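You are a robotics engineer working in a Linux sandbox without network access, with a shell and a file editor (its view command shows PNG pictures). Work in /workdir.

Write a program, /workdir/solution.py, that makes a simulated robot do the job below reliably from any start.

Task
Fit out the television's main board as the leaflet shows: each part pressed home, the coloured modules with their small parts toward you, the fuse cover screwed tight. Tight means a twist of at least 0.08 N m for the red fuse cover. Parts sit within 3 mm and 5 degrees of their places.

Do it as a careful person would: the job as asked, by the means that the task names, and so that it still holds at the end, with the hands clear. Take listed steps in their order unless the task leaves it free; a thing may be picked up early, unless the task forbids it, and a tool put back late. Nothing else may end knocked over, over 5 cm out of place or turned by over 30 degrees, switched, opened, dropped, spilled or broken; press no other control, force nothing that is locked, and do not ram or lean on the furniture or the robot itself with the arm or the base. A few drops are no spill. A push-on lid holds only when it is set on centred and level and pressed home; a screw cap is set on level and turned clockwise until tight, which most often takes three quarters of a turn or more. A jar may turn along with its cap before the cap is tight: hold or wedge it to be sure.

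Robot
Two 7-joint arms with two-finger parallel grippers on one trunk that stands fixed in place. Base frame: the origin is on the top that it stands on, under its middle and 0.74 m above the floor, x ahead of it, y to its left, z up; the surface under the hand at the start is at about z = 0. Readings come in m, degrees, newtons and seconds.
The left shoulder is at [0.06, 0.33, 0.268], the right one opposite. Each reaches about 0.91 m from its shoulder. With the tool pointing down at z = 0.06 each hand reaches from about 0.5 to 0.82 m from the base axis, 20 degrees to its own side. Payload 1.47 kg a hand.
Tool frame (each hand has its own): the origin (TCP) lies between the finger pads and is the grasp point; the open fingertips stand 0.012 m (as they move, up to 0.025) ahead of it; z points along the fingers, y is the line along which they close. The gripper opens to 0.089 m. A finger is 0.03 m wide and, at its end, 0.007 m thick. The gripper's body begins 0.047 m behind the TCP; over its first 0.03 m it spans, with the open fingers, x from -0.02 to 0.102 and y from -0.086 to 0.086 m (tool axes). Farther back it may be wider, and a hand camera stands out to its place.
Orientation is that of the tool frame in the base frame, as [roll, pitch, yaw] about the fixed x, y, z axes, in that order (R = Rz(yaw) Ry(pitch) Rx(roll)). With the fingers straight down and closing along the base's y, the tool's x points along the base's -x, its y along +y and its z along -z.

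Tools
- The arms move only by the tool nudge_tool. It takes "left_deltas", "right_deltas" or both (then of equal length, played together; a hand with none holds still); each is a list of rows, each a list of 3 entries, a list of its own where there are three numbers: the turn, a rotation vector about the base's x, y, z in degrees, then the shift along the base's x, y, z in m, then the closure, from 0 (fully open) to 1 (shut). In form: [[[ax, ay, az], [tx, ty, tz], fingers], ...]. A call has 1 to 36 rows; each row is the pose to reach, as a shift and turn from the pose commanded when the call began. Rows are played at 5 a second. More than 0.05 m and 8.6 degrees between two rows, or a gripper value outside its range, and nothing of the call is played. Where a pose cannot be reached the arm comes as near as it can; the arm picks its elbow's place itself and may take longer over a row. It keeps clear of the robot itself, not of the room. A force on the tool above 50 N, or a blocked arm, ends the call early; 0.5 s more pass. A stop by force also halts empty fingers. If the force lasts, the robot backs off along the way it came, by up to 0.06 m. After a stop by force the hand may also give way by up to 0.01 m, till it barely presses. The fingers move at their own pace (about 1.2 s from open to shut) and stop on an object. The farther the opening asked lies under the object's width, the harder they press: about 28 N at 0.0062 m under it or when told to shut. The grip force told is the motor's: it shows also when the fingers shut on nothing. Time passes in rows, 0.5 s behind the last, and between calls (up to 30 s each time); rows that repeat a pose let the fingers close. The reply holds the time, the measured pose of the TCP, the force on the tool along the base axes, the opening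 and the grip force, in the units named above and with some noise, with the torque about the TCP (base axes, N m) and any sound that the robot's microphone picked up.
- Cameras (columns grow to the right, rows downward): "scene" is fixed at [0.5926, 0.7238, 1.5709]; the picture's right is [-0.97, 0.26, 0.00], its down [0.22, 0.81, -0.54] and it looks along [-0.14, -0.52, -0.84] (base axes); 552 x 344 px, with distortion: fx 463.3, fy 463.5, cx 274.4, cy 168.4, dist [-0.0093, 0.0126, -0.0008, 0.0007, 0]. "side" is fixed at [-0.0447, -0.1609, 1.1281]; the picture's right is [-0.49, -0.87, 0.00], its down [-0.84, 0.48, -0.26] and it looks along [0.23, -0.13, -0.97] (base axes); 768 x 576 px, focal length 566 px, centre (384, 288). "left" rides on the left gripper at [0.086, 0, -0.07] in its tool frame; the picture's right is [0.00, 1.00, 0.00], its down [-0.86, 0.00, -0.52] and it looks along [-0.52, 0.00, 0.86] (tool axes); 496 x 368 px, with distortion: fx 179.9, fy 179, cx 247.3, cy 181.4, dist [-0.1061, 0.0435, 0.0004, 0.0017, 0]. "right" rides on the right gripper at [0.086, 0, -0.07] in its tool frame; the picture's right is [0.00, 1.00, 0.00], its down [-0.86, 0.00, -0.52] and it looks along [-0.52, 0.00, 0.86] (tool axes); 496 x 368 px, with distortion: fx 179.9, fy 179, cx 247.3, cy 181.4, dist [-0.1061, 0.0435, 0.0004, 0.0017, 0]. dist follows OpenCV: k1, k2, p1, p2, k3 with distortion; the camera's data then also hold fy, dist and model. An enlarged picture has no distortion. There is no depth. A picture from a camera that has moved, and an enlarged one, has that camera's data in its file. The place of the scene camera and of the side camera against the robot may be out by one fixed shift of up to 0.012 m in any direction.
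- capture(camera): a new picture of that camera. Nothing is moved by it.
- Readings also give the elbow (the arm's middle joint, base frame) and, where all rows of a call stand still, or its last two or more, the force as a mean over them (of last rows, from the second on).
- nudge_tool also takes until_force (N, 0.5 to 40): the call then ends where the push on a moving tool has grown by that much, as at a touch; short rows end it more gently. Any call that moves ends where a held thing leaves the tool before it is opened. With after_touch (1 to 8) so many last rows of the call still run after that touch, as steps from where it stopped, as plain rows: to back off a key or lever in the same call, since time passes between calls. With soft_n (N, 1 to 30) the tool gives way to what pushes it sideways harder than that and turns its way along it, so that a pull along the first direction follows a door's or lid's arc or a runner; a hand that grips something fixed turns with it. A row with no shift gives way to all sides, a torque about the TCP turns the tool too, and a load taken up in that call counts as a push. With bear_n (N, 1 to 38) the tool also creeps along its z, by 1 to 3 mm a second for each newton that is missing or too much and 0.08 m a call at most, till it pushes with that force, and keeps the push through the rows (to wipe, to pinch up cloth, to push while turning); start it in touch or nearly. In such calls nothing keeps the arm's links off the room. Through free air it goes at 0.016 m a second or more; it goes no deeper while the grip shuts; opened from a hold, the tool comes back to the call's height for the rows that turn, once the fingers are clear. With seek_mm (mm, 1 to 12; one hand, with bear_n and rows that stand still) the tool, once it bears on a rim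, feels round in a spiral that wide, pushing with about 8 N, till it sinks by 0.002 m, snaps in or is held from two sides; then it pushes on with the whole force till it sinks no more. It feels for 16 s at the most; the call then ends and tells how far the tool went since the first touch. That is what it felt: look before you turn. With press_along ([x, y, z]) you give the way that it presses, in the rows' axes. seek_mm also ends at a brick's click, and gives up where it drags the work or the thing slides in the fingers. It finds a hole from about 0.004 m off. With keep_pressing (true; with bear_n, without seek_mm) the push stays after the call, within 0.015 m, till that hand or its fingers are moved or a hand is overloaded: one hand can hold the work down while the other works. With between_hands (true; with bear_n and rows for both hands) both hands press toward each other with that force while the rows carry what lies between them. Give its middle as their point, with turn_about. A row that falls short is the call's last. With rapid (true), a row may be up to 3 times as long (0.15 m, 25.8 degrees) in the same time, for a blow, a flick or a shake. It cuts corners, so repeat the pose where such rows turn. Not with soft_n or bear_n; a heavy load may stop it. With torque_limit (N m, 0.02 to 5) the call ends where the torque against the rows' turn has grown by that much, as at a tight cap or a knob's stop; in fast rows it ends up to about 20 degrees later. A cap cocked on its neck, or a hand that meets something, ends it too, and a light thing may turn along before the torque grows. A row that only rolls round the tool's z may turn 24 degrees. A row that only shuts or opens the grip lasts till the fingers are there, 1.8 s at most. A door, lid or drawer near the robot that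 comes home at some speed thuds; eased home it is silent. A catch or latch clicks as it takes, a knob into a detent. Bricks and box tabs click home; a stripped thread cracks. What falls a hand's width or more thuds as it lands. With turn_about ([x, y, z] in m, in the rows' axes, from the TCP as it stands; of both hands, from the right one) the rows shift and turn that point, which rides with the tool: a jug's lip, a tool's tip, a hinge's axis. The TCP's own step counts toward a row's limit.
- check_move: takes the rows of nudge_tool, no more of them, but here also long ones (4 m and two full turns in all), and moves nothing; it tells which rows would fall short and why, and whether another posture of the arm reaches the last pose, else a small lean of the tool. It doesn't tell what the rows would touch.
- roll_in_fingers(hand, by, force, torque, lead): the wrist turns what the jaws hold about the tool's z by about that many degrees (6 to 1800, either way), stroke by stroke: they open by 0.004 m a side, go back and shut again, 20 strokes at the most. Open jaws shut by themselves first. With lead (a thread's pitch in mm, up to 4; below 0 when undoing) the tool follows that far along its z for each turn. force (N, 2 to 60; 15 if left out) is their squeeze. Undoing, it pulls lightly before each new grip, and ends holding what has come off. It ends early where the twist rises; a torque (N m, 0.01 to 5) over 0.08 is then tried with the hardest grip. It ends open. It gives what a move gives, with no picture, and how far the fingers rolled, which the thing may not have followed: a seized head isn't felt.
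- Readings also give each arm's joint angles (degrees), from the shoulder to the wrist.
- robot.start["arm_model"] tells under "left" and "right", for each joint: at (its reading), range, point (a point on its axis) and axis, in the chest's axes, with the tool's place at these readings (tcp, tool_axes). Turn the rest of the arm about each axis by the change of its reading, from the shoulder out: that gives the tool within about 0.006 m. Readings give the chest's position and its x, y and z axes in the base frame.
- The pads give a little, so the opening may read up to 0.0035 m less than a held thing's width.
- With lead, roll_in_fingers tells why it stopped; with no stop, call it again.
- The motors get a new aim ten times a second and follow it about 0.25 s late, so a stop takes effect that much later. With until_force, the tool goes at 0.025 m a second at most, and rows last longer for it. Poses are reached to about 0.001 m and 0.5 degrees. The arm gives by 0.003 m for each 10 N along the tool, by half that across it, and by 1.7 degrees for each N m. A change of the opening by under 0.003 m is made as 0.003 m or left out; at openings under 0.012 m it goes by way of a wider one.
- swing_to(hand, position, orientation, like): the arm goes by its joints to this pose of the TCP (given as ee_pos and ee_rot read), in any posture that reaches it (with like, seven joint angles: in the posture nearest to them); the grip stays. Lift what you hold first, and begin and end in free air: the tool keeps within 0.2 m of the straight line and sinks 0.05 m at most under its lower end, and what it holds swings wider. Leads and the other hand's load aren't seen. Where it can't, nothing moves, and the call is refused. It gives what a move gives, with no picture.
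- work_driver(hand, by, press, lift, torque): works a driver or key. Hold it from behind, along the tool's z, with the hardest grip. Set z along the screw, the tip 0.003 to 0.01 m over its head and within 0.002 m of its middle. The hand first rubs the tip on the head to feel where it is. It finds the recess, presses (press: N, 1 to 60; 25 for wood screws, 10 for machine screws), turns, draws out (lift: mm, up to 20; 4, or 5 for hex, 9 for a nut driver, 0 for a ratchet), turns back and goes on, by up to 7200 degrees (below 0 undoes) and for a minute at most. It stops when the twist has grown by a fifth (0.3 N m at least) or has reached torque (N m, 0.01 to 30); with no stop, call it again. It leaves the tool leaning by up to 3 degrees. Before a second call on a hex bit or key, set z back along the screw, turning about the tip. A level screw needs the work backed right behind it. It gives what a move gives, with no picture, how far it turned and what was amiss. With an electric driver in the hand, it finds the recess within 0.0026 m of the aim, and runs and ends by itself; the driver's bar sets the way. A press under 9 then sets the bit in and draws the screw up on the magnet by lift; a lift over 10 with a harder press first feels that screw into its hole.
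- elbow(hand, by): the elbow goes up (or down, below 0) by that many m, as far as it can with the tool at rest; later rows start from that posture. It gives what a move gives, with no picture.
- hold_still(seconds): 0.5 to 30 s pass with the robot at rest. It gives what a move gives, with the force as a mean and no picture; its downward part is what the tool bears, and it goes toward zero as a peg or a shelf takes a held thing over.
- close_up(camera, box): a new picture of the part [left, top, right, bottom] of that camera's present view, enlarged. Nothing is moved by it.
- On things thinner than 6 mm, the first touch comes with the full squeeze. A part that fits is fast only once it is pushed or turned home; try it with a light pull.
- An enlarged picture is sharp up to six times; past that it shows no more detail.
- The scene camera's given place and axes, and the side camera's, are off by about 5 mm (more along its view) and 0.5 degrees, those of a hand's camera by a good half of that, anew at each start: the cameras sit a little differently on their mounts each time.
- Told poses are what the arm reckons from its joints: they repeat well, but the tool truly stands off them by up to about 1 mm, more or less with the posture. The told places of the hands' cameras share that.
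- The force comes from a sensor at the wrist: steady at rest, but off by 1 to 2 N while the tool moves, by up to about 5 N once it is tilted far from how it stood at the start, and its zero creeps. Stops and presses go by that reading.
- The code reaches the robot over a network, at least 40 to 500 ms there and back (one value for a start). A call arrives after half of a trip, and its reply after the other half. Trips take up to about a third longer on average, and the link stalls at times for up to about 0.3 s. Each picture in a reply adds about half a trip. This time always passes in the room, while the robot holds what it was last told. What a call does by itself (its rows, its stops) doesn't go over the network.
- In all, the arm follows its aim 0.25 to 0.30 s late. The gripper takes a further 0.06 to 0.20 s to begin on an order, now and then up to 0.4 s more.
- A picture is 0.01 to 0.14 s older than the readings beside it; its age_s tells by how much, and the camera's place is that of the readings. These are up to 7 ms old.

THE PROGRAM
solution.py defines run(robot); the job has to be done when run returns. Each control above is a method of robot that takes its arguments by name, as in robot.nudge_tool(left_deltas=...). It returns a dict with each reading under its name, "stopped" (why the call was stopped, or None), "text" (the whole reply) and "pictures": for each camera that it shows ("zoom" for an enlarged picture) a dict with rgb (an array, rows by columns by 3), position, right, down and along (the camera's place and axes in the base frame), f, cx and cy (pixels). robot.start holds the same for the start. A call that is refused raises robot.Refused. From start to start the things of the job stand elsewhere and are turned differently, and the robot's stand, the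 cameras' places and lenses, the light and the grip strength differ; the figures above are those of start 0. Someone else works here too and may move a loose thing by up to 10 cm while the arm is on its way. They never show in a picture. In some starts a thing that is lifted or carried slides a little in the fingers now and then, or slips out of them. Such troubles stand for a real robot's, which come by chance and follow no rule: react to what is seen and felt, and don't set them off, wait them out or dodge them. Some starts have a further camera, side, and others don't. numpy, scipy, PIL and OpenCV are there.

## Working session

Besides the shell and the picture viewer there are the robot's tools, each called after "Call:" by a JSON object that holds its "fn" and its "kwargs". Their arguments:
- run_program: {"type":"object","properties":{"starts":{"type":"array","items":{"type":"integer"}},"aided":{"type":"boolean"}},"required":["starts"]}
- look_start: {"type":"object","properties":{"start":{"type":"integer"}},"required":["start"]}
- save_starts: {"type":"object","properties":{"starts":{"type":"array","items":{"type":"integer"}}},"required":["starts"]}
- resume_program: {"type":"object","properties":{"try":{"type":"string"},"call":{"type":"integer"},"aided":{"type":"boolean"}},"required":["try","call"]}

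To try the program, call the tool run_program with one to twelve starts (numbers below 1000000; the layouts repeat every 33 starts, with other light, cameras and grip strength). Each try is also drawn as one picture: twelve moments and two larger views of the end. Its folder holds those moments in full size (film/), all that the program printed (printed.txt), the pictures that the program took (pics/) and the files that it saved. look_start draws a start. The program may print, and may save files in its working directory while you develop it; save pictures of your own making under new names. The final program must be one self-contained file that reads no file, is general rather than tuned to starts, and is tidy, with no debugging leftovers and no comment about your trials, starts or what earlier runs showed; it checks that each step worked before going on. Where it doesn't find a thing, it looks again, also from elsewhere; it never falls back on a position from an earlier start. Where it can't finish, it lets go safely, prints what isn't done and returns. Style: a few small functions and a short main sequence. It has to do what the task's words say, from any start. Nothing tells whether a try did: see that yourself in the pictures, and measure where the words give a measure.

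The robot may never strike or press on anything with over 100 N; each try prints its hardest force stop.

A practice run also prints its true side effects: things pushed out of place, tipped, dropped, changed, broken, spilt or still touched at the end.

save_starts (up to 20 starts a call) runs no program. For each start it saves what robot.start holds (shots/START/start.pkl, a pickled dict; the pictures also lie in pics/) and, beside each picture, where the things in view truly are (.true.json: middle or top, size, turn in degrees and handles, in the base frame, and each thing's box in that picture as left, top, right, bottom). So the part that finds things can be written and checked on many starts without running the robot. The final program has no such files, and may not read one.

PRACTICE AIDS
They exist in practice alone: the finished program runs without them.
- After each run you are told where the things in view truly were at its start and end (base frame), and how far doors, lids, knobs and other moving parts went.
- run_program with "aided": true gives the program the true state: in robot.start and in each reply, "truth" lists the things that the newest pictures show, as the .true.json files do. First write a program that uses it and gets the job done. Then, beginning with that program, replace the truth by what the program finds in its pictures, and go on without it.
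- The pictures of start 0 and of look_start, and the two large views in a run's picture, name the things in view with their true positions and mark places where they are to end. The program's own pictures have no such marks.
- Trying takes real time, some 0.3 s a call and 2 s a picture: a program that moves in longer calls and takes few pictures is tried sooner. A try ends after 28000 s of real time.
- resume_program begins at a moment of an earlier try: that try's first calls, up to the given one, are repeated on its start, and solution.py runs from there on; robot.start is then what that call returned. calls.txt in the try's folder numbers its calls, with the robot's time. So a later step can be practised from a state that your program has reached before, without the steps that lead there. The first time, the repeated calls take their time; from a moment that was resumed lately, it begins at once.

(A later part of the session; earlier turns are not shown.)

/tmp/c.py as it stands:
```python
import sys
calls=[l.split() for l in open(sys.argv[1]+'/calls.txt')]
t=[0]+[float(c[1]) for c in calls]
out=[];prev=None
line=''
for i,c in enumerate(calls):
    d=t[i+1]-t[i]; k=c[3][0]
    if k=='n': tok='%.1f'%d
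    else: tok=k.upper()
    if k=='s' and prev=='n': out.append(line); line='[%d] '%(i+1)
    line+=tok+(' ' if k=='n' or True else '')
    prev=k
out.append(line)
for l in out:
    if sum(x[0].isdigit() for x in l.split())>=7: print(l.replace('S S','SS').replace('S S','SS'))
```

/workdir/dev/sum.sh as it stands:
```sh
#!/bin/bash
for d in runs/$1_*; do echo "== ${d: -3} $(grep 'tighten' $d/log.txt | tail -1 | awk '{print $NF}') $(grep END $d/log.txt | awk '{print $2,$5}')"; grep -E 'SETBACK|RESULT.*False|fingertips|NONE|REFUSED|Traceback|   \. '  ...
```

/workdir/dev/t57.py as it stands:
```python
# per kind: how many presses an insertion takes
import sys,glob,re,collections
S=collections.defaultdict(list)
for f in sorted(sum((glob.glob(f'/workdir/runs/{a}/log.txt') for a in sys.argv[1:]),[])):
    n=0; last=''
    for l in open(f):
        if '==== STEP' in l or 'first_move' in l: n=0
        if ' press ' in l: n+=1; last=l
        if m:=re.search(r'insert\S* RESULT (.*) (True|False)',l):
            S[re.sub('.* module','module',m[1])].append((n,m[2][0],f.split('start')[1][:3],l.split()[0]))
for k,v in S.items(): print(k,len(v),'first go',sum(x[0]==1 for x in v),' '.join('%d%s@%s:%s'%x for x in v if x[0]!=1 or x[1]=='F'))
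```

```bash
cd /workdir && export OMP_NUM_THREADS=1 OPENBLAS_NUM_THREADS=1; bash dev/sum.sh 038; grep -h -A1 "passed its limit" runs/038_*/log.txt | cut -c1-250; python3 /tmp/c.py runs/038_start493 | cut -c1-170 | head -22; sed -n '/STEP 3/,/STEP 4/p' runs/038_start493/log.txt | cut -c1-220
```

```text
== 493 True 2921 2229
 468 737 SETBACK the flyback transformer slipped out of the fingers
1199 1965 SETBACK the tuner slipped out of the fingers
== 494 True 3120 2428
 439 703 SETBACK the flyback transformer isn't where it was
 547 879 SETBACK the right arm can't get there: no clear way
1293 2190 insert(2s) RESULT tuner False
1319 2226 . nudge_tool stopped in row 3 (left hand): the force on the tool passed its limit at 50 N (the readings are from after t
1320 2228 press_with_fingertips True
1602 2694 SETBACK the right hand met something: stopped in row 2 (right hand): the force on the tool changed by as much as was ask
== 495 True 3226 2419
== 496 True 2904 2296
1063 1716 SETBACK the right arm can't get there: no clear way
module 20 first go 20 
flyback transformer 4 first go 4 
heat sink 8 first go 8 
shield can 8 first go 8 
capacitor 8 first go 8 
tuner 4 first go 3 2F@494:1293
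relay 8 first go 8 
fuse 4 first go 2 3T@493:1600 3T@496:1520
power transformer 4 first go 4 
nudge tuner     038493 z 106 moved   1 lands   7 [-238  260]
nudge flyback t 038493 z  71 moved   1 lands  15 [-193 -415]
1319  2226    . nudge_tool stopped in row 3 (left hand): the force on the tool passed its limit at 50 N (the readings are from after the  []
1319  2226 press   SNAP 5.2:4 5.3:8 5.2:12 5.1:16 5.1:19 4.4:23 4.3:25 4.0:29 0.9:0 xy [-1.9  0.4] left [ 0.3 -0.1  0.3]
SSSS C S C SS C S C SSS 0.9 C S 0.9 C S 0.9 C S 0.8 C SSS 0.9 C S 0.9 C S 0.9 C S 0.9 C SSSS 0.9 C SS 0.9 C SSS 0.8 C SSS 0.9 C SSS 0.8 C SSS 0.9 C SS 0.9 C SS 0.9 C SS 0
[320] SSSSSSS C 3.5 C C 1.8 1.1 1.8 1.3 1.3 1.3 1.2 1.3 1.3 1.3 1.3 1.2 1.3 1.3 1.3 1.3 1.2 1.3 
[349] SS 1.9 C SSSS 1.6 C S 0.9 C 1.9 4.4 C 1.7 1.5 3.5 
[368] SSSSSSS C 3.5 C C 1.7 1.1 1.6 1.2 1.3 1.3 1.3 1.3 1.3 1.3 1.3 1.3 1.3 1.2 1.3 
[394] SSSS 0.9 C SSS 0.9 C SS 0.9 C 2.1 4.4 C 1.8 1.5 3.4 
[415] SSSS C 3.4 C C 1.8 1.1 1.5 1.3 1.3 1.3 1.3 1.2 1.3 1.3 1.3 1.3 1.3 1.2 1.3 1.3 1.3 1.3 
[441] SS 1.9 C SSSS 1.9 C SSS 0.9 C 1.7 4.2 C 2.4 2.0 3.8 
[470] SS 2.1 C SS 0.8 C SSSS 0.9 C SSSS 0.9 C SSSS 0.9 C SSS 0.9 C 1.5 4.0 C 2.6 2.0 3.8 
[507] SSSS C 2.1 3.6 2.2 1.2 1.3 1.3 1.9 
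[519] SSS 1.3 C SSSS 0.9 C SSSSS 0.9 C 1.5 3.9 C 2.5 2.1 3.8 
[543] SSSSS C 2.2 3.6 2.0 1.3 1.3 1.2 1.7 
[556] SSSSS 1.5 C SS 0.9 C SS 0.9 C 1.7 3.6 C 2.8 2.0 3.9 
[577] SSSSSSS C 4.3 C C 1.7 1.1 1.4 1.3 1.3 1.3 1.3 1.3 1.2 1.3 1.3 1.3 1.3 1.2 1.3 1.5 
[604] SSSSSS 1.5 C SS 1.0 C S 0.9 C 1.7 4.7 C 1.9 1.5 4.9 
[625] SSSSSSSSSSSS C 2.1 3.6 1.8 1.2 1.3 1.3 1.7 
[645] SSSSSSSS 1.6 C SSS 0.9 C SSSS 0.9 C 1.9 4.6 C 1.9 1.5 3.7 
[672] SSSS C 2.2 4.2 2.4 1.3 1.3 1.3 1.8 
[684] SSSS 1.7 C SSS 0.8 C SSSSS 0.9 C 2.1 4.2 C 2.2 1.5 3.8 
[708] SSSSSSS C 3.0 C C 1.6 1.1 3.4 1.3 1.3 1.3 1.3 1.2 1.3 1.3 1.3 1.3 1.4 1.5 
[733] SSS 1.7 C SSS 0.8 C S 0.9 C 1.9 4.7 C 1.8 1.5 3.7 
[752] SSS C 2.2 3.6 1.8 1.3 1.3 1.3 1.9 
[763] SSS 1.5 C SSS 0.9 C SSS 0.9 C 1.9 4.5 C 1.9 1.7 3.7 
 440   683 ==== STEP 3 flyback transformer
 450   701 inspect(2s) flyback t [ 185 -450   16] ->  [ 185.2 -449.7   15.8] z[-71  71   0] y[-71 -71  -1]  (fly:0.57)
 450   701 first_move(2s) right stopovers 2 cost 2.1 lean 30/30 w 46.0 open 60/60 tool [-18.8   0.   17. ] to [ 144.7 -574.6   16.1]
 460   722 take   sup 0.60 0.60 refined [ 0.5  0.1  0.2 -1.7 -0.  -0.2] opening 46.0
 465   730 check_hold   sup 0.60 0.62 change [ 0.2  0.1  0.7 -0.   0.7  0.1] z[87 49  1] 
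 467   735    . nudge_tool stopped in row 3 (right hand): the held thing left the tool; the commanded pose is now the measured one []
 467   735 SETBACK the right hand met something: stopped in row 3 (right hand): the held thing left the tool; the commanded pose is now the measured one
 467   735 move_on right stopovers 2 cost 1.0 lean 30/29 w 46.0 open 0/60 tool [-19.3   0.1  16.8] to [ 140.8 -599.6   16.1]
 468   737    . nudge_tool stopped in row 1 (right hand): the held thing left the tool; the commanded pose is now the measured one []
 468   737 SETBACK the flyback transformer slipped out of the fingers
 468   737 FORGET flyback transformer [ 172. -559.   90.] carry
 483   757 inspect(2s) flyback t [ 168 -555   12] ->  [ 167.6 -552.8   16.7] z[86 51  1] y[ 45 -77  45]  (fly:0.39 fly*:0.60)
 483   757 survey(3s) missing [] green  [407 142  32]; white  [348 229  32]; fuse [ 287 -524   22]; capaci [ 186 -125   13]; shield [579 120  28]; shield [505 -78  27]; tuner [113 129   9]; power  [ 443 -543   19]; capac
 495   777 inspect flyback t [ 168 -553   17] ->  [ 167.5 -553.    16.6] z[86 51  1] y[ 45 -77  45]  (fly:0.54)
 495   777 first_move(2s) right stopovers 2 cost 2.9 lean 18/45 w 60.0 open 74/74 tool [14.6  6.1 30. ] to [ 155.7 -513.6   16.1]
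 505   799 take   sup 0.63 0.64 refined [ 0.3 -0.1 -1.   0.5  0.8 -0.1] opening 60.0
 511   807 check_hold   sup 0.70 0.71 change [ 0.4 -0.2 -0.6  0.6 -0.3  0.4] z[ 50 -86  -1] 
 515   816 touch_down   by [ 0.2 -1.  -4.3] force [-0.2  0.   1.3] over floor 7.0
 529   835 inspect(3s) flyback t [ 171 -540   16] ->  [ 171.2 -540.1   16.2] z[ 48 -88   1] y[-88 -48   1]  (fly:0.41 fly*:0.41)
 529   835 first_move right stopovers 1 cost 2.9 lean 29/60 w 46.0 open 60/60 tool [15.4  0.  36.7] to [ 170.7 -519.6    0. ]
 541   859 take   sup 0.73 0.73 refined [-0.6 -0.7  0.6  0.7 -0.4  0.4] opening 46.0
 548   872 check_hold   sup 0.84 0.85 change [ 0.5  0.6 -0.4  0.1 -0.3  0. ] z[  0   0 100] 
 552   881 touch_down   by [-0.1  0.2 -3.6] force [ 0.1 -0.3  1.3] over floor 8.2
 566   901 inspect(2s) flyback t [ 171 -519   31] ->  [ 170.2 -519.3   30.8] z[  0   0 100] y[49 87  0]  (fly:0.77)
 566   901 first_move right stopovers 0 cost 1.9 lean 15/15 w 46.0 open 60/60 tool [ 5.9  0.  50. ] to [ 433.1 -267.5   28.6]
 575   919 take   sup 0.72 0.72 refined [-0.4  0.   0.2  0.1  0.2 -0.1] opening 46.0
 586   937 check_hold   sup 0.27 0.65 change [-1.1  0.6  2.8  0.1 -0.8 -0. ] z[ -1   0 100] 
 588   940 line_up   sup 0.64 socket [-1.   0.2  0.4]
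 591   944 touch_down   by [ 0.8 -0.4 -3.3] force [ 2.  -1.6  0.8] over floor 11.9
 600   956 press   SNAP 7.8:3 6.8:5 6.4:8 5.9:12 4.9:14 4.5:18 4.3:19 0.9:16 1.0:1 xy [-0.4  0. ] left [ 2.7 -0.8  0.8]
 603   960 insert(2s) RESULT flyback transformer True
 603   960 ==== STEP 4 heat sink
```

```bash
cd /workdir && sed -n '/STEP 3/,/STEP 4/p' runs/038_start494/log.txt | cut -c1-200 | head -14; echo; grep -B6 -A12 "met something" runs/038_start494/log.txt | cut -c1-200; echo; sed -n '/STEP 12/,/STEP 13/p' runs/038_start494/log.txt | cut -c1-200 | tail -14; export OMP_NUM_THREADS=1; timeout 500 python3 dev/t70.py '038*'
```

```text
 418   665 ==== STEP 3 flyback transformer
 431   687 inspect(2s) flyback t [ 168 -124   16] ->  [ 167.8 -124.6   15.5] z[91 41  1] y[ 41 -91   0]  (fly:0.54)
 431   687 first_move left stopovers 1 cost 2.3 lean 45/45 w 46.0 open 60/60 tool [17.4 -0.  45.3] to [189.3 -50.    0. ]
 439   703 SETBACK the flyback transformer isn't where it was
 439   703 FORGET flyback transformer [ 168. -125.   16.] carry
 455   727 inspect flyback t [174 -32  16] ->  [175.6 -33.5  16.2] z[68 74  1] y[-69  63  35]  (fly:0.59)
 455   727 survey(2s) missing [] green  [406 192  32]; white  [347 278  32]; fuse [ 287 -475   22]; tuner [153  50   9]; capaci [ 163 -263   12]; heat s [ 530 -426    9]; heat s [ 465 -420    9]; fuse
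 463   738 inspect(2s) flyback t [176 -33  16] ->  [175.6 -33.4  16.3] z[68 74  1] y[-69  63  36]  (fly:0.54)
 463   738 first_move left stopovers 1 cost 3.2 lean 36/60 w 46.0 open 60/60 tool [-27.    0.   36.5] to [189.6 150.    0. ]
 476   766 take   sup 0.58 0.57 refined [ 0.9  1.   0.  -0.2  0.  -0. ] opening 46.1
 484   782 check_hold   sup 0.85 0.85 change [-0.7 -0.1 -0.2  0.3 -0.3 -0.5] z[  0  -1 100] 
 488   791 touch_down   by [ 0.3 -0.3 -4.8] force [0.  0.  1.5] over floor 7.5
 501   809 inspect(2s) flyback t [190 150  30] ->  [189.2 149.4  30.6] z[  0   0 100] y[ -1 100   0]  (fly:0.81)
 501   809 first_move right stopovers 0 cost 1.7 lean 0/0 w 46.0 open 60/60 tool [-0.  0. 45.] to [ 431.7 -218.4   28.8]

1580  2654 press   nosnap 17.2:5 13.1:0 11.3:1 9.3:1 7.1:0 5.2:0 3.1:0 1.5:1 0.5:4 0.5:9 0.5:12 0.5:17 0.5:0 xy [-0.3 -0.3] left [0.  0.1 0.3]
1584  2659 looks_seated   True sup 0.67 misfit [0.5 0.4 0.4] 
1584  2659 insert(2s) RESULT fuse True
1584  2659 ==== STEP 16 fuse cover
1595  2676 inspect fuse cove [ 640 -336   14] ->  [ 640.2 -336.2   13.8] z[ -3  -1 100] y[  0 100   1]  (fus:0.62)
1595  2676 first_move right stopovers 0 cost 1.6 lean 2/0 w 23.3 open 37/37 tool [-0.  -0.  40.5] to [ 293.6 -135.3   41.3]
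1602  2694 SETBACK the right hand met something: stopped in row 2 (right hand): the force on the tool changed by as much as was asked; the commanded pose now lies on the row's line, as far along as th
1602  2694 FORGET fuse cover [ 640. -336.   14.] carry
1615  2713 inspect fuse cove [ 639 -334   14] ->  [ 640.2 -336.4   14. ] z[ -3   0 100] y[  0 100   0]  (fus:0.60)
1615  2713 survey(2s) missing [] power  [ 441 -575   19]; fuse c [ 640 -336   14]
1625  2729 inspect fuse cove [ 640 -336   14] ->  [ 640.2 -336.4   14.1] z[ -3  -1 100] y[  1 100   1]  (fus:0.64)
1625  2729 first_move right stopovers 0 cost 1.7 lean 1/0 w 23.3 open 37/37 tool [-0.  -0.  40.5] to [ 293.6 -135.3   41.3]
1633  2748 take   sup 0.73 0.73 refined [-0.6  0.2 -0.2 -0.1  0.9  0. ] opening 22.7
1646  2767 check_hold   sup 0.67 0.68 change [-0.5  1.   0.2 -0.5  0.5  0. ] z[  0   2 100] 
1648  2770 line_up   sup 0.59 socket [ 0.  -0.2 -0.5]
1651  2776 touch_down   by [ -0.3   0.9 -21. ] force [0.  0.2 0.2] over floor 6.5
1653  2778 press   nosnap 3.4:5 3.5:0 xy [0. 0.] left [0.  0.  0.2]
1656  2782 insert(2s) RESULT fuse cover False
1665  2796 inspect fuse cove [ 294 -135   55] ->  [ 293.6 -135.    58.8] z[  0   0 100] y[  0 100   0]  (fus:0.59)

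1249  2127 line_up   sup 0.72 socket [-0.2 -0.   0.6]
1252  2131 touch_down   by [-0.5 -0.2 -3.7] force [-2.3 -1.2  0.8] over floor 11.1
1267  2151 press   nosnap 8.0:3 7.0:6 6.3:9 6.3:11 5.9:16 4.9:17 4.8:20 4.5:24 3.5:25 2.4:26 0.6:26 -1.7:25 -2.9:26 -4.9:26 -4.5:2 xy [ 0.9 -0.1] left [-1.5 -2.1  1.7]
1270  2158 check_hold   sup 0.39 0.86 change [-0.8 -0.1 -8.3 -0.3 -1.4  0.1] z[  2   0 100] 
1272  2162 line_up   sup 0.73 socket [-0.2 -0.1  0.2]
1275  2165 touch_down   by [-0.3 -0.8 -3.9] force [-2.6 -0.9  0.5] over floor 10.9
1290  2185 press   nosnap 7.9:3 6.9:6 6.5:8 6.0:13 5.9:14 5.8:18 5.7:21 4.5:23 3.4:25 2.0:26 1.0:26 -1.7:26 -2.8:26 -5.2:26 -4.6:-0 xy [0.5 0.4] left [-1.2 -2.6 -0.3]
1293  2190 insert(2s) RESULT tuner False
1303  2203 inspect tuner [294  30  52] ->  [294.2  29.8  56.6] z[  4   2 100] y[   1 -100    2]  (tun:0.68)
1310  2214 touch_down   by [ 0.  -0.1 -6. ] force [-0.1 -0.1  0.3] over floor 8.2
1319  2226    . nudge_tool stopped in row 3 (left hand): the force on the tool passed its limit at 50 N (the readings are from after the  []
1319  2226 press   SNAP 5.2:4 5.3:8 5.2:12 5.1:16 5.1:19 4.4:23 4.3:25 4.0:29 0.9:0 xy [-1.9  0.4] left [ 0.3 -0.1  0.3]
1320  2228 press_with_fingertips True
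1320  2228 ==== STEP 13 relay
038_start493 
038_start494 1602n:l-2(o37) 1632n:l-4(o37) 1633n:l-4(o23)
038_start495 818n:s2(o40) 820n:s2(o40)
038_start496 579n:s1(o46) 580n:s2(o32)
```

Call:
{"fn": "run_program", "kwargs": {"starts": [497,498,499,500,501,502,503,504], "aided": false}}

```text
start 497: the program ran to its end; ended at 2951 s after 1886 calls; force stops 0; side effects: none; picture: runs/039_start497/film.png
truly, at the start (base frame, m): long fuse middle [0.287, -0.325, 0.022], turned -90.0 degrees; copper shield can middle [0.5, 0.511, 0.027], turned 97.0 degrees; copper shield can middle [0.131, 0.475, 0.027], turned -122.0 degrees; red plug-in module middle [0.347, 0.342, 0.032], turned -90.0 degrees; yellow plug-in module middle [0.287, 0.428, 0.032], turned -90.0 degrees; blue plug-in module middle [0.407, 0.428, 0.032], turned -90.0 degrees; green plug-in module middle [0.407, 0.342, 0.032], turned -90.0 degrees; white plug-in module middle [0.347, 0.428, 0.032], turned -90.0 degrees; tuner module middle [0.406, 0.272, 0.012], turned -86.0 degrees; orange relay middle [0.131, -0.213, 0.009], turned 38.0 degrees; orange relay middle [0.666, -0.209, 0.009], turned 136.0 degrees; flyback transformer middle [0.353, -0.177, 0.022], turned -105.0 degrees; power transformer middle [0.399, -0.428, 0.018], turned -68.0 degrees; smoothing capacitor middle [0.505, -0.127, 0.012], turned 19.0 degrees; smoothing capacitor middle [0.422, -0.245, 0.013], turned 131.0 degrees; heat sink middle [0.483, -0.049, 0.009], turned 165.0 degrees
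truly, at the end (base frame, m): long fuse middle [0.294, 0.015, 0.046], turned -62.0 degrees; copper shield can middle [0.365, 0.105, 0.055], turned 90.0 degrees; copper shield can middle [0.365, 0.182, 0.055], turned -90.0 degrees; red plug-in module middle [0.432, 0.185, 0.054], turned -89.0 degrees; yellow plug-in module middle [0.432, 0.118, 0.054], turned -90.0 degrees; blue plug-in module middle [0.432, 0.051, 0.054], turned -90.0 degrees; green plug-in module middle [0.365, 0.182, 0.054], turned -90.0 degrees; white plug-in module middle [0.365, 0.105, 0.054], turned -90.0 degrees; tuner module middle [0.294, 0.18, 0.053], turned -90.0 degrees; orange relay middle [0.294, 0.115, 0.047], turned -90.0 degrees; orange relay middle [0.294, 0.068, 0.047], turned -90.0 degrees; flyback transformer middle [0.432, -0.068, 0.059], turned 90.0 degrees; power transformer middle [0.294, -0.058, 0.052], turned 90.0 degrees; smoothing capacitor middle [0.365, -0.018, 0.049], turned -29.0 degrees; smoothing capacitor middle [0.365, -0.07, 0.049], turned -175.0 degrees; heat sink middle [0.432, -0.01, 0.045], turned 90.0 degrees

start 498: the program ran to its end; ended at 3696 s after 2189 calls; force stops 0; side effects: none; picture: runs/039_start498/film.png
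truly, at the start (base frame, m): copper shield can middle [0.583, 0.071, 0.027], turned -144.0 degrees; copper shield can middle [0.161, -0.051, 0.027], turned -34.0 degrees; red plug-in module middle [0.347, -0.058, 0.032], turned -90.0 degrees; yellow plug-in module middle [0.287, 0.028, 0.032], turned -90.0 degrees; blue plug-in module middle [0.407, 0.028, 0.032], turned -90.0 degrees; green plug-in module middle [0.407, -0.058, 0.032], turned -90.0 degrees; white plug-in module middle [0.347, 0.028, 0.032], turned -90.0 degrees; tuner module middle [0.106, 0.078, 0.009], turned -54.0 degrees; orange relay middle [0.211, -0.707, 0.009], turned -177.0 degrees; orange relay middle [0.166, -0.399, 0.009], turned 40.0 degrees; flyback transformer middle [0.597, -0.681, 0.016], turned -125.0 degrees; power transformer middle [0.456, -0.628, 0.018], turned -149.0 degrees; smoothing capacitor middle [0.458, -0.79, 0.012], turned 56.0 degrees; smoothing capacitor middle [0.364, -0.8, 0.013], turned -116.0 degrees; heat sink middle [0.61, -0.758, 0.009], turned 147.0 degrees; heat sink middle [0.154, -0.569, 0.009], turned -141.0 degrees
truly, at the end (base frame, m): copper shield can middle [0.365, -0.218, 0.055], turned 90.0 degrees; copper shield can middle [0.365, -0.295, 0.055], turned -90.0 degrees; red plug-in module middle [0.432, -0.215, 0.054], turned -90.0 degrees; yellow plug-in module middle [0.432, -0.282, 0.054], turned -90.0 degrees; blue plug-in module middle [0.432, -0.349, 0.054], turned -89.0 degrees; green plug-in module middle [0.365, -0.218, 0.054], turned -90.0 degrees; white plug-in module middle [0.366, -0.295, 0.054], turned -90.0 degrees; tuner module middle [0.294, -0.22, 0.053], turned -90.0 degrees; orange relay middle [0.294, -0.332, 0.048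], turned -90.0 degrees; orange relay middle [0.294, -0.285, 0.047], turned -90.0 degrees; flyback transformer middle [0.432, -0.468, 0.059], turned -90.0 degrees; power transformer middle [0.294, -0.458, 0.052], turned -90.0 degrees; smoothing capacitor middle [0.365, -0.47, 0.049], turned 28.0 degrees; smoothing capacitor middle [0.365, -0.418, 0.049], turned 106.0 degrees; heat sink middle [0.365, -0.362, 0.045], turned -90.0 degrees; heat sink middle [0.432, -0.41, 0.045], turned 90.0 degrees

start 499: the program ran to its end; ended at 3160 s after 1965 calls; force stops 1, the hardest at 50 N; side effects: none; picture: runs/039_start499/film.png
truly, at the start (base frame, m): long fuse middle [0.237, -0.325, 0.022], turned -90.0 degrees; copper shield can middle [0.231, 0.501, 0.027], turned 5.0 degrees; copper shield can middle [0.505, 0.493, 0.027], turned 64.0 degrees; red plug-in module middle [0.297, 0.342, 0.032], turned -90.0 degrees; yellow plug-in module middle [0.237, 0.428, 0.032], turned -90.0 degrees; blue plug-in module middle [0.357, 0.428, 0.032], turned -90.0 degrees; green plug-in module middle [0.357, 0.342, 0.032], turned -90.0 degrees; white plug-in module middle [0.297, 0.428, 0.032], turned -90.0 degrees; tuner module middle [0.454, 0.175, 0.009], turned 89.0 degrees; orange relay middle [0.073, 0.07, 0.009], turned -74.0 degrees; orange relay middle [0.498, -0.247, 0.009], turned 165.0 degrees; flyback transformer middle [0.427, -0.241, 0.016], turned -27.0 degrees; power transformer middle [0.133, -0.112, 0.018], turned 89.0 degrees; smoothing capacitor middle [0.559, -0.205, 0.012], turned 116.0 degrees; smoothing capacitor middle [0.195, -0.158, 0.012], turned -93.0 degrees; heat sink middle [0.457, -0.027, 0.009], turned 147.0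 degrees
truly, at the end (base frame, m): long fuse middle [0.244, 0.015, 0.046], turned -104.0 degrees; copper shield can middle [0.315, 0.105, 0.055], turned 90.0 degrees; copper shield can middle [0.315, 0.182, 0.055], turned 90.0 degrees; red plug-in module middle [0.382, 0.185, 0.054], turned -90.0 degrees; yellow plug-in module middle [0.383, 0.118, 0.054], turned -90.0 degrees; blue plug-in module middle [0.382, 0.051, 0.054], turned -90.0 degrees; green plug-in module middle [0.315, 0.182, 0.054], turned -90.0 degrees; white plug-in module middle [0.315, 0.105, 0.054], turned -91.0 degrees; tuner module middle [0.244, 0.18, 0.053], turned -90.0 degrees; orange relay middle [0.244, 0.115, 0.047], turned 90.0 degrees; orange relay middle [0.244, 0.068, 0.047], turned -90.0 degrees; flyback transformer middle [0.382, -0.068, 0.059], turned -90.0 degrees; power transformer middle [0.244, -0.058, 0.052], turned 90.0 degrees; smoothing capacitor middle [0.315, -0.07, 0.049], turned 91.0 degrees; smoothing capacitor middle [0.315, -0.018, 0.049], turned -124.0 degrees; heat sink middle [0.382, -0.01, 0.045], turned -90.0 degrees

start 500: the program ran to its end; ended at 2810 s after 1615 calls; force stops 0; side effects: none; picture: runs/039_start500/film.png
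truly, at the start (base frame, m): long fuse middle [0.287, -0.475, 0.022], turned -90.0 degrees; copper shield can middle [0.188, 0.281, 0.027], turned -161.0 degrees; copper shield can middle [0.481, 0.196, 0.027], turned 1.0 degrees; red plug-in module middle [0.347, 0.192, 0.032], turned -90.0 degrees; yellow plug-in module middle [0.287, 0.278, 0.032], turned -90.0 degrees; blue plug-in module middle [0.407, 0.278, 0.032], turned -90.0 degrees; green plug-in module middle [0.407, 0.192, 0.032], turned -90.0 degrees; white plug-in module middle [0.347, 0.278, 0.032], turned -90.0 degrees; tuner module middle [0.212, -0.07, 0.009], turned 152.0 degrees; orange relay middle [0.434, -0.411, 0.009], turned 15.0 degrees; orange relay middle [0.189, -0.542, 0.009], turned 151.0 degrees; flyback transformer middle [0.607, -0.417, 0.016], turned 110.0 degrees; power transformer middle [0.523, -0.312, 0.018], turned 167.0 degrees; smoothing capacitor middle [0.493, -0.456, 0.012], turned -51.0 degrees; smoothing capacitor middle [0.216, -0.195, 0.012], turned -99.0 degrees; heat sink middle [0.422, -0.536, 0.009], turned -61.0 degrees
truly, at the end (base frame, m): long fuse middle [0.294, -0.135, 0.046], turned -32.0 degrees; copper shield can middle [0.365, 0.032, 0.055], turned -90.0 degrees; copper shield can middle [0.365, -0.045, 0.055], turned -90.0 degrees; red plug-in module middle [0.432, 0.035, 0.054], turned -89.0 degrees; yellow plug-in module middle [0.432, -0.032, 0.054], turned -90.0 degrees; blue plug-in module middle [0.432, -0.099, 0.054], turned -90.0 degrees; green plug-in module middle [0.365, 0.032, 0.054], turned -89.0 degrees; white plug-in module middle [0.365, -0.045, 0.054], turned -90.0 degrees; tuner module middle [0.295, 0.03, 0.053], turned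 -90.0 degrees; orange relay middle [0.294, -0.035, 0.047], turned 90.0 degrees; orange relay middle [0.293, -0.082, 0.047], turned -90.0 degrees; flyback transformer middle [0.432, -0.218, 0.059], turned -90.0 degrees; power transformer middle [0.294, -0.208, 0.052], turned -90.0 degrees; smoothing capacitor middle [0.365, -0.22, 0.049], turned 60.0 degrees; smoothing capacitor middle [0.365, -0.168, 0.049], turned -15.0 degrees; heat sink middle [0.432, -0.16, 0.045], turned 90.0 degrees

start 501: the program ran to its end; ended at 2772 s after 1604 calls; force stops 1, the hardest at 50 N; side effects: none; picture: runs/039_start501/film.png
truly, at the start (base frame, m): long fuse middle [0.287, -0.325, 0.022], turned -90.0 degrees; copper shield can middle [0.388, 0.523, 0.027], turned -159.0 degrees; copper shield can middle [0.515, 0.154, 0.027], turned -97.0 degrees; red plug-in module middle [0.347, 0.342, 0.032], turned -90.0 degrees; yellow plug-in module middle [0.287, 0.428, 0.032], turned -90.0 degrees; blue plug-in module middle [0.407, 0.428, 0.032], turned -90.0 degrees; green plug-in module middle [0.407, 0.342, 0.032], turned -90.0 degrees; white plug-in module middle [0.347, 0.428, 0.032], turned -90.0 degrees; tuner module middle [0.46, 0.343, 0.009], turned 74.0 degrees; orange relay middle [0.5, -0.389, 0.009], turned 171.0 degrees; orange relay middle [0.131, -0.053, 0.009], turned 155.0 degrees; flyback transformer middle [0.217, 0.062, 0.016], turned 153.0 degrees; power transformer middle [0.505, 0.043, 0.018], turned -109.0 degrees; smoothing capacitor middle [0.579, -0.258, 0.012], turned -23.0 degrees; smoothing capacitor middle [0.182, -0.279, 0.012], turned -178.0 degrees; heat sink middle [0.24, -0.035, 0.009], turned 72.0 degrees
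truly, at the end (base frame, m): copper shield can middle [0.365, 0.182, 0.055], turned 90.0 degrees; copper shield can middle [0.365, 0.105, 0.055], turned -90.0 degrees; red plug-in module middle [0.432, 0.185, 0.054], turned -90.0 degrees; yellow plug-in module middle [0.432, 0.118, 0.054], turned -91.0 degrees; blue plug-in module middle [0.432, 0.051, 0.054], turned -90.0 degrees; green plug-in module middle [0.365, 0.182, 0.054], turned -90.0 degrees; white plug-in module middle [0.365, 0.105, 0.054], turned -90.0 degrees; tuner module middle [0.294, 0.18, 0.053], turned -90.0 degrees; orange relay middle [0.294, 0.068, 0.047], turned 90.0 degrees; orange relay middle [0.294, 0.115, 0.047], turned -90.0 degrees; flyback transformer middle [0.432, -0.068, 0.059], turned 90.0 degrees; power transformer middle [0.294, -0.058, 0.053], turned -90.0 degrees; smoothing capacitor middle [0.365, -0.07, 0.049], turned 62.0 degrees; smoothing capacitor middle [0.365, -0.018, 0.049], turned -1.0 degrees; heat sink middle [0.432, -0.01, 0.045], turned -90.0 degrees; heat sink middle [0.365, 0.038, 0.045], turned 91.0 degrees

start 502: the program ran to its end; ended at 3166 s after 1960 calls; force stops 0; side effects: none; picture: runs/039_start502/film.png
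truly, at the start (base frame, m): long fuse middle [0.287, -0.525, 0.022], turned -90.0 degrees; copper shield can middle [0.495, 0.092, 0.027], turned 9.0 degrees; copper shield can middle [0.213, -0.019, 0.027], turned 11.0 degrees; red plug-in module middle [0.347, 0.142, 0.032], turned -90.0 degrees; yellow plug-in module middle [0.287, 0.228, 0.032], turned -90.0 degrees; blue plug-in module middle [0.407, 0.228, 0.032], turned -90.0 degrees; green plug-in module middle [0.407, 0.142, 0.032], turned -90.0 degrees; white plug-in module middle [0.347, 0.228, 0.032], turned -90.0 degrees; tuner module middle [0.205, 0.299, 0.009], turned 69.0 degrees; orange relay middle [0.515, -0.397, 0.009], turned -178.0 degrees; orange relay middle [0.491, -0.547, 0.009], turned -137.0 degrees; flyback transformer middle [0.603, -0.422, 0.016], turned -142.0 degrees; power transformer middle [0.515, -0.31, 0.018], turned -111.0 degrees; smoothing capacitor middle [0.16, -0.129, 0.012], turned -165.0 degrees; smoothing capacitor middle [0.109, -0.467, 0.012], turned 111.0 degrees; heat sink middle [0.463, -0.44, 0.009], turned -70.0 degrees
truly, at the end (base frame, m): copper shield can middle [0.365, -0.018, 0.055], turned -90.0 degrees; copper shield can middle [0.365, -0.095, 0.055], turned -90.0 degrees; red plug-in module middle [0.432, -0.015, 0.054], turned -90.0 degrees; yellow plug-in module middle [0.432, -0.082, 0.054], turned -90.0 degrees; blue plug-in module middle [0.432, -0.149, 0.054], turned -90.0 degrees; green plug-in module middle [0.365, -0.018, 0.054], turned -89.0 degrees; white plug-in module middle [0.365, -0.095, 0.054], turned -90.0 degrees; tuner module middle [0.294, -0.02, 0.053], turned -90.0 degrees; orange relay middle [0.294, -0.085, 0.047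], turned -90.0 degrees; orange relay middle [0.294, -0.132, 0.047], turned 90.0 degrees; flyback transformer middle [0.432, -0.267, 0.06], turned 90.0 degrees; power transformer middle [0.294, -0.258, 0.052], turned -90.0 degrees; smoothing capacitor middle [0.365, -0.218, 0.049], turned 0.0 degrees; smoothing capacitor middle [0.365, -0.27, 0.049], turned 1.0 degrees; heat sink middle [0.432, -0.21, 0.045], turned 90.0 degrees; heat sink middle [0.365, -0.162, 0.045], turned 90.0 degrees

start 503: the program ran to its end; ended at 2842 s after 1619 calls; force stops 0; side effects: none; picture: runs/039_start503/film.png
truly, at the start (base frame, m): copper shield can middle [0.523, 0.238, 0.027], turned -64.0 degrees; copper shield can middle [0.323, 0.328, 0.027], turned -166.0 degrees; red plug-in module middle [0.347, 0.142, 0.032], turned -90.0 degrees; yellow plug-in module middle [0.287, 0.228, 0.032], turned -90.0 degrees; blue plug-in module middle [0.407, 0.228, 0.032], turned -90.0 degrees; green plug-in module middle [0.407, 0.142, 0.032], turned -90.0 degrees; white plug-in module middle [0.347, 0.228, 0.032], turned -90.0 degrees; tuner module middle [0.598, 0.161, 0.009], turned 85.0 degrees; orange relay middle [0.225, -0.595, 0.009], turned -86.0 degrees; orange relay middle [0.234, -0.249, 0.009], turned 175.0 degrees; flyback transformer middle [0.118, -0.562, 0.016], turned -83.0 degrees; power transformer middle [0.24, -0.497, 0.021], turned 74.0 degrees; smoothing capacitor middle [0.524, -0.283, 0.012], turned -112.0 degrees; smoothing capacitor middle [0.529, -0.354, 0.012], turned -2.0 degrees; heat sink middle [0.49, -0.117, 0.009], turned -134.0 degrees; heat sink middle [0.507, -0.578, 0.009], turned -91.0 degrees
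truly, at the end (base frame, m): copper shield can middle [0.365, -0.095, 0.055], turned -90.0 degrees; copper shield can middle [0.365, -0.018, 0.055], turned 90.0 degrees; red plug-in module middle [0.432, -0.015, 0.054], turned -90.0 degrees; yellow plug-in module middle [0.432, -0.082, 0.054], turned -89.0 degrees; blue plug-in module middle [0.432, -0.149, 0.054], turned -90.0 degrees; green plug-in module middle [0.365, -0.018, 0.054], turned -90.0 degrees; white plug-in module middle [0.365, -0.095, 0.054], turned -90.0 degrees; tuner module middle [0.294, -0.02, 0.053], turned 90.0 degrees; orange relay middle [0.294, -0.132, 0.047], turned -90.0 degrees; orange relay middle [0.294, -0.085, 0.047], turned -90.0 degrees; flyback transformer middle [0.432, -0.268, 0.059], turned 91.0 degrees; power transformer middle [0.295, -0.258, 0.052], turned -90.0 degrees; smoothing capacitor middle [0.365, -0.218, 0.049], turned -95.0 degrees; smoothing capacitor middle [0.365, -0.27, 0.049], turned 179.0 degrees; heat sink middle [0.432, -0.21, 0.045], turned -90.0 degrees; heat sink middle [0.365, -0.162, 0.045], turned 90.0 degrees

start 504: the program ran to its end; ended at 6659 s after 4180 calls; force stops 0; side effects: none; picture: runs/039_start504/film.png
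truly, at the start (base frame, m): copper shield can middle [0.394, 0.371, 0.027], turned -27.0 degrees; copper shield can middle [0.387, 0.502, 0.027], turned -118.0 degrees; red plug-in module middle [0.247, 0.342, 0.032], turned -90.0 degrees; yellow plug-in module middle [0.187, 0.428, 0.032], turned -90.0 degrees; blue plug-in module middle [0.307, 0.428, 0.032], turned -90.0 degrees; green plug-in module middle [0.307, 0.342, 0.032], turned -90.0 degrees; white plug-in module middle [0.247, 0.428, 0.032], turned -90.0 degrees; tuner module middle [0.256, 0.515, 0.009], turned 167.0 degrees; orange relay middle [0.225, -0.268, 0.015], turned 122.0 degrees; orange relay middle [0.218, -0.141, 0.009], turned 47.0 degrees; flyback transformer middle [0.397, 0.096, 0.016], turned 72.0 degrees; power transformer middle [0.381, -0.297, 0.018], turned 36.0 degrees; smoothing capacitor middle [0.503, -0.339, 0.012], turned 60.0 degrees; smoothing capacitor middle [0.377, -0.162, 0.012], turned 163.0 degrees; heat sink middle [0.108, 0.063, 0.009], turned 31.0 degrees; heat sink middle [0.055, -0.14, 0.009], turned 93.0 degrees
truly, at the end (base frame, m): copper shield can middle [0.265, 0.105, 0.055], turned -90.0 degrees; copper shield can middle [0.265, 0.182, 0.055], turned -90.0 degrees; red plug-in module middle [0.332, 0.185, 0.054], turned -90.0 degrees; yellow plug-in module middle [0.332, 0.118, 0.054], turned -90.0 degrees; blue plug-in module middle [0.332, 0.051, 0.054], turned -90.0 degrees; green plug-in module middle [0.265, 0.182, 0.054], turned -90.0 degrees; white plug-in module middle [0.266, 0.105, 0.054], turned -90.0 degrees; tuner module middle [0.194, 0.18, 0.053], turned -90.0 degrees; orange relay middle [0.194, 0.068, 0.047], turned 90.0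 degrees; orange relay middle [0.194, 0.115, 0.047], turned 90.0 degrees; flyback transformer middle [0.332, -0.068, 0.059], turned -89.0 degrees; power transformer middle [0.381, -0.297, 0.018], turned 36.0 degrees; smoothing capacitor middle [0.265, -0.07, 0.049], turned 61.0 degrees; smoothing capacitor middle [0.265, -0.018, 0.049], turned 143.0 degrees; heat sink middle [0.265, 0.038, 0.045], turned -90.0 degrees; heat sink middle [0.332, -0.01, 0.045], turned 90.0 degrees
Stopped: no fuse is to be found. Not fitted: fuse, fuse cover, power transformer.
```

```bash
cd /workdir; export OMP_NUM_THREADS=1 OPENBLAS_NUM_THREADS=1; bash dev/sum.sh 039; grep -h -A1 "passed its limit" runs/039_*/log.txt | cut -c1-200; sed -n '/STEP 15/,$p' runs/039_start504/log.txt | cut -c1-220 | head -50
```

```text
== 497 True 2951 2416
 387 568 insert(5s) RESULT blue module False
 687 1014 . swing_to stopped (right hand): the arm was blocked (upper arm on something outside); the commanded pose is now the mea
 687 1014 SETBACK the right arm didn't arrive: stopped (right hand): the arm was blocked (upper arm on something outside); the com
1174 1779 SETBACK the capacitor slipped out of the fingers
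1263 1928 SETBACK the tuner slipped out of the fingers
== 498 True 3696 2994
1223 1951 SETBACK the relay slipped out of the fingers
1477 2399 SETBACK the relay won't stay where it is put
1709 2840 SETBACK the relay won't stay where it is put
== 499 True 3160 2611
 342 515 SETBACK the yellow module slipped out of the fingers
 724 1102 SETBACK the heat sink isn't where it was
 888 1339 . nudge_tool stopped in row 3 (left hand): the force on the tool passed its limit at 50 N (the readings are from after t
1159 1793 SETBACK the capacitor slipped out of the fingers
1400 2224 SETBACK the tuner slipped out of the fingers
== 500 True 2810 2254
 522 845 SETBACK the right arm didn't arrive: None
 882 1453 SETBACK the capacitor slipped out of the fingers
== 501 True 2772 2239
 776 1263 . nudge_tool stopped in row 3 (left hand): the force on the tool passed its limit at 50 N (the readings are from after t
 964 1605 SETBACK the capacitor isn't where it was
== 502 True 3166 2545
1180 1832 SETBACK the relay slipped out of the fingers
1545 2415 SETBACK the fuse cover slipped out of the fingers
1578 2470 SETBACK the fuse cover slipped out of the fingers
1627 2552 SETBACK the fuse cover slipped out of the fingers
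1732 2727 SETBACK the fuse cover slipped out of the fingers
== 503 True 2842 2318
== 504  6659 4655
 569 925 SETBACK the flyback transformer slipped out of the fingers
 822 1343 SETBACK the heat sink isn't where it was
1150 1865 SETBACK the shield can slipped out of the fingers
1693 2843 SETBACK the fuse isn't where it was
2300 3781 SETBACK no fuse is to be found
2915 4747 SETBACK no fuse is to be found
2987 4857 SETBACK the fuse isn't where it was
3022 4904 SETBACK the fuse isn't where it was
3069 4976 SETBACK the fuse isn't where it was
3671 5870 SETBACK no fuse is to be found
4178 6653 SETBACK no fuse is to be found
module 41 first go 40 4F@497:387
flyback transformer 8 first go 8 
heat sink 16 first go 16 
shield can 16 first go 15 12T@499:1060
capacitor 16 first go 16 
tuner 8 first go 8 
relay 16 first go 15 3T@500:1391
fuse 7 first go 5 3T@497:1703 3T@500:1457
power transformer 7 first go 7 
nudge shield ca 039504 z 143 moved   0 lands   3 [  4 123]
nudge fuse cove 039502 z  78 moved   1 lands  51 [ 136 -524]
swing tuner     039499 z 141 moved  33 lands   5 [184 254]
swing capacitor 039500 z 139 moved  22 lands  27 [-169  -75]
swing capacitor 039499 z 120 moved  51 lands  29 [  99 -297]
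swing tuner     039497 z 142 moved  36 lands  37 [-142  107]
swing relay     039502 z 138 moved  41 lands  38 [-180   26]
swing flyback t 039504 z 123 moved  41 lands  45 [ 350 -360]
swing fuse cove 039502 z 112 moved  64 lands  45 [ 219 -308]
swing fuse cove 039502 z 103 moved   1 lands  97 [  65 -255]
swing capacitor 039497 z 113 moved  30 lands 118 [ 182 -433]
swing fuse cove 039502 z 107 moved  33 lands 129 [  98 -494]
swing yellow mo 039499 z 132 moved  40 lands 147 [-69 209]
swing relay     039498 z 156 moved  52 lands 173 [  69 -217]
 888  1339    . nudge_tool stopped in row 3 (left hand): the force on the tool passed its limit at 50 N (the readings are from after the  []
 888  1339 press   SNAP 7.9:3 6.9:7 6.8:10 6.0:13 5.5:17 5.6:21 4.5:24 4.5:27 4.4:33 1.0:1 xy [-0.6  0.4] left [-2.1 -1.1  1.1]
--
 776  1263    . nudge_tool stopped in row 3 (left hand): the force on the tool passed its limit at 50 N (the readings are from after the  []
 776  1263 press   SNAP 7.6:3 6.8:7 5.8:9 5.6:12 5.3:18 4.5:21 1.3:0 xy [-0.3  0.3] left [-0.1 -0.9  0.3]
1682  2827 ==== STEP 15 fuse
1693  2843 inspect(2s) fuse [ 184 -324   15] -> NOTHING  (fus:0.47 fus*:0.33)
1693  2843 SETBACK the fuse isn't where it was
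1706  2860 inspect(2s) fuse [ 188 -326   20] -> NOTHING  (fus:0.38 fus*:0.33)
1720  2882 inspect fuse [237 182  33] -> NOTHING  ()
1728  2893 inspect(2s) fuse [328 -14  48] -> NOTHING  (fus:0.38 fus*:0.41)
1742  2914 inspect(2s) fuse [ 186 -325   21] -> NOTHING  (fus:0.39 fus*:0.39)
1752  2931 inspect(2s) fuse [ 50 -13  19] -> NOTHING  (fus:0.14 fus*:0.18)
1768  2953 inspect fuse [194  15  45] -> NOTHING  ()
1792  2988 inspect(2s) fuse [456 -90  16] -> NOTHING  (fus:0.22 fus*:0.20)
1804  3008 inspect fuse [308 133  31] -> NOTHING  ()
1830  3050 inspect(2s) fuse [304 -85  32] -> NOTHING  (fus:0.28 fus*:0.43)
1841  3068 inspect(2s) fuse [258 -43  31] -> NOTHING  (fus:0.47 fus*:0.16)
1849  3081 inspect fuse [229 -60  43] -> NOTHING  (fus:0.59)
1859  3094 inspect(2s) fuse [283 -25  29] -> NOTHING  (fus:0.45 fus*:0.17)
1870  3112 inspect fuse [230   0  42] -> NOTHING  ()
1888  3140 inspect(2s) fuse [267  65  31] -> NOTHING  (fus:0.27 fus*:0.32)
1896  3152 inspect fuse [272  69  46] -> NOTHING  (fus:0.11 fus*:0.23)
1912  3178 inspect(2s) fuse [514 -95  15] -> NOTHING  (fus:0.24 fus*:0.23)
1936  3218 inspect fuse [164 -54  43] -> NOTHING  (fus:0.56)
1960  3256 inspect(2s) fuse [ 186 -326   22] -> NOTHING  (fus:0.39 fus*:0.37)
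1985  3293 inspect(2s) fuse [264 -27  47] -> NOTHING  (fus:0.28 fus*:0.31)
2006  3327 inspect fuse [194  15  45] -> NOTHING  ()
2048  3396 inspect(2s) fuse [286 174  44] -> NOTHING  (fus:0.10 fus*:0.22)
2055  3406 inspect fuse [282 167  31] -> NOTHING  ()
2060  3414 inspect fuse [31 40 16] -> NOTHING  (fus:0.09 fus*:0.15)
2079  3449 inspect fuse [288 -38  44] -> NOTHING  (fus:0.57)
2091  3464 inspect(2s) fuse [ 183 -327   19] -> NOTHING  (fus:0.41 fus*:0.33)
2105  3485 inspect(2s) fuse [476 -93   2] -> NOTHING  (fus:0.08 fus*:0.09)
2115  3501 inspect(2s) fuse [482 -96  16] -> NOTHING  (fus:0.17 fus*:0.22)
2134  3530 inspect(2s) fuse [328  -6  47] -> NOTHING  (fus:0.33 fus*:0.29)
2144  3546 inspect fuse [231 -41  41] -> NOTHING  ()
2159  3568 inspect fuse [340 -93  30] -> NOTHING  ()
2175  3593 inspect(2s) fuse [305 177  45] -> NOTHING  (fus:0.30 fus*:0.24)
2188  3612 inspect fuse [195  55  80] -> NOTHING  (fus:0.53)
2197  3626 inspect fuse [192  32  30] -> NOTHING  ()
2210  3643 inspect(2s) fuse [315 147  32] -> NOTHING  (fus:0.00 fus*:0.19)
2222  3660 inspect fuse [453 -91  16] -> NOTHING  (fus:0.23 fus*:0.18)
2232  3676 inspect(2s) fuse [ 477 -108    3] -> NOTHING  (fus:0.18 fus*:0.21)
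2239  3687 inspect(2s) fuse [266  64  32] -> NOTHING  (fus:0.36 fus*:0.21)
2250  3702 inspect(2s) fuse [319 -92  30] -> NOTHING  (fus:0.17 fus*:0.28)
2263  3723 inspect(2s) fuse [194  15  45] -> NOTHING  (fus:0.16 fus*:0.22)
2275  3740 inspect(2s) fuse [329  12  33] -> NOTHING  (fus:0.46 fus*:0.43)
2291  3766 inspect(2s) power tra [ 382 -296   20] ->  [ 381.9 -296.2   19.4] z[ 59 -81   0] y[-81 -59   1]  (pow:0.60)
2300  3781 inspect(2s) fuse [ 478 -102   14] -> NOTHING  (fus:0.20 fus*:0.23)
2300  3781 SETBACK no fuse is to be found
2312  3796 inspect(2s) fuse [ 188 -326   20] -> NOTHING  (fus:0.40 fus*:0.37)
2324  3814 inspect(2s) fuse cove [388  -8  10] ->  [383.7  -5.2  14.3] z[  0   0 100] y[  0 100   0]  (fus:0.46 fus*:0.30)
2331  3824 inspect(2s) fuse [250  72  33] -> NOTHING  (fus:0.20 fus*:0.21)
2337  3834 inspect(2s) fuse [326 -18  48] -> NOTHING  (fus:0.35 fus*:0.27)
```

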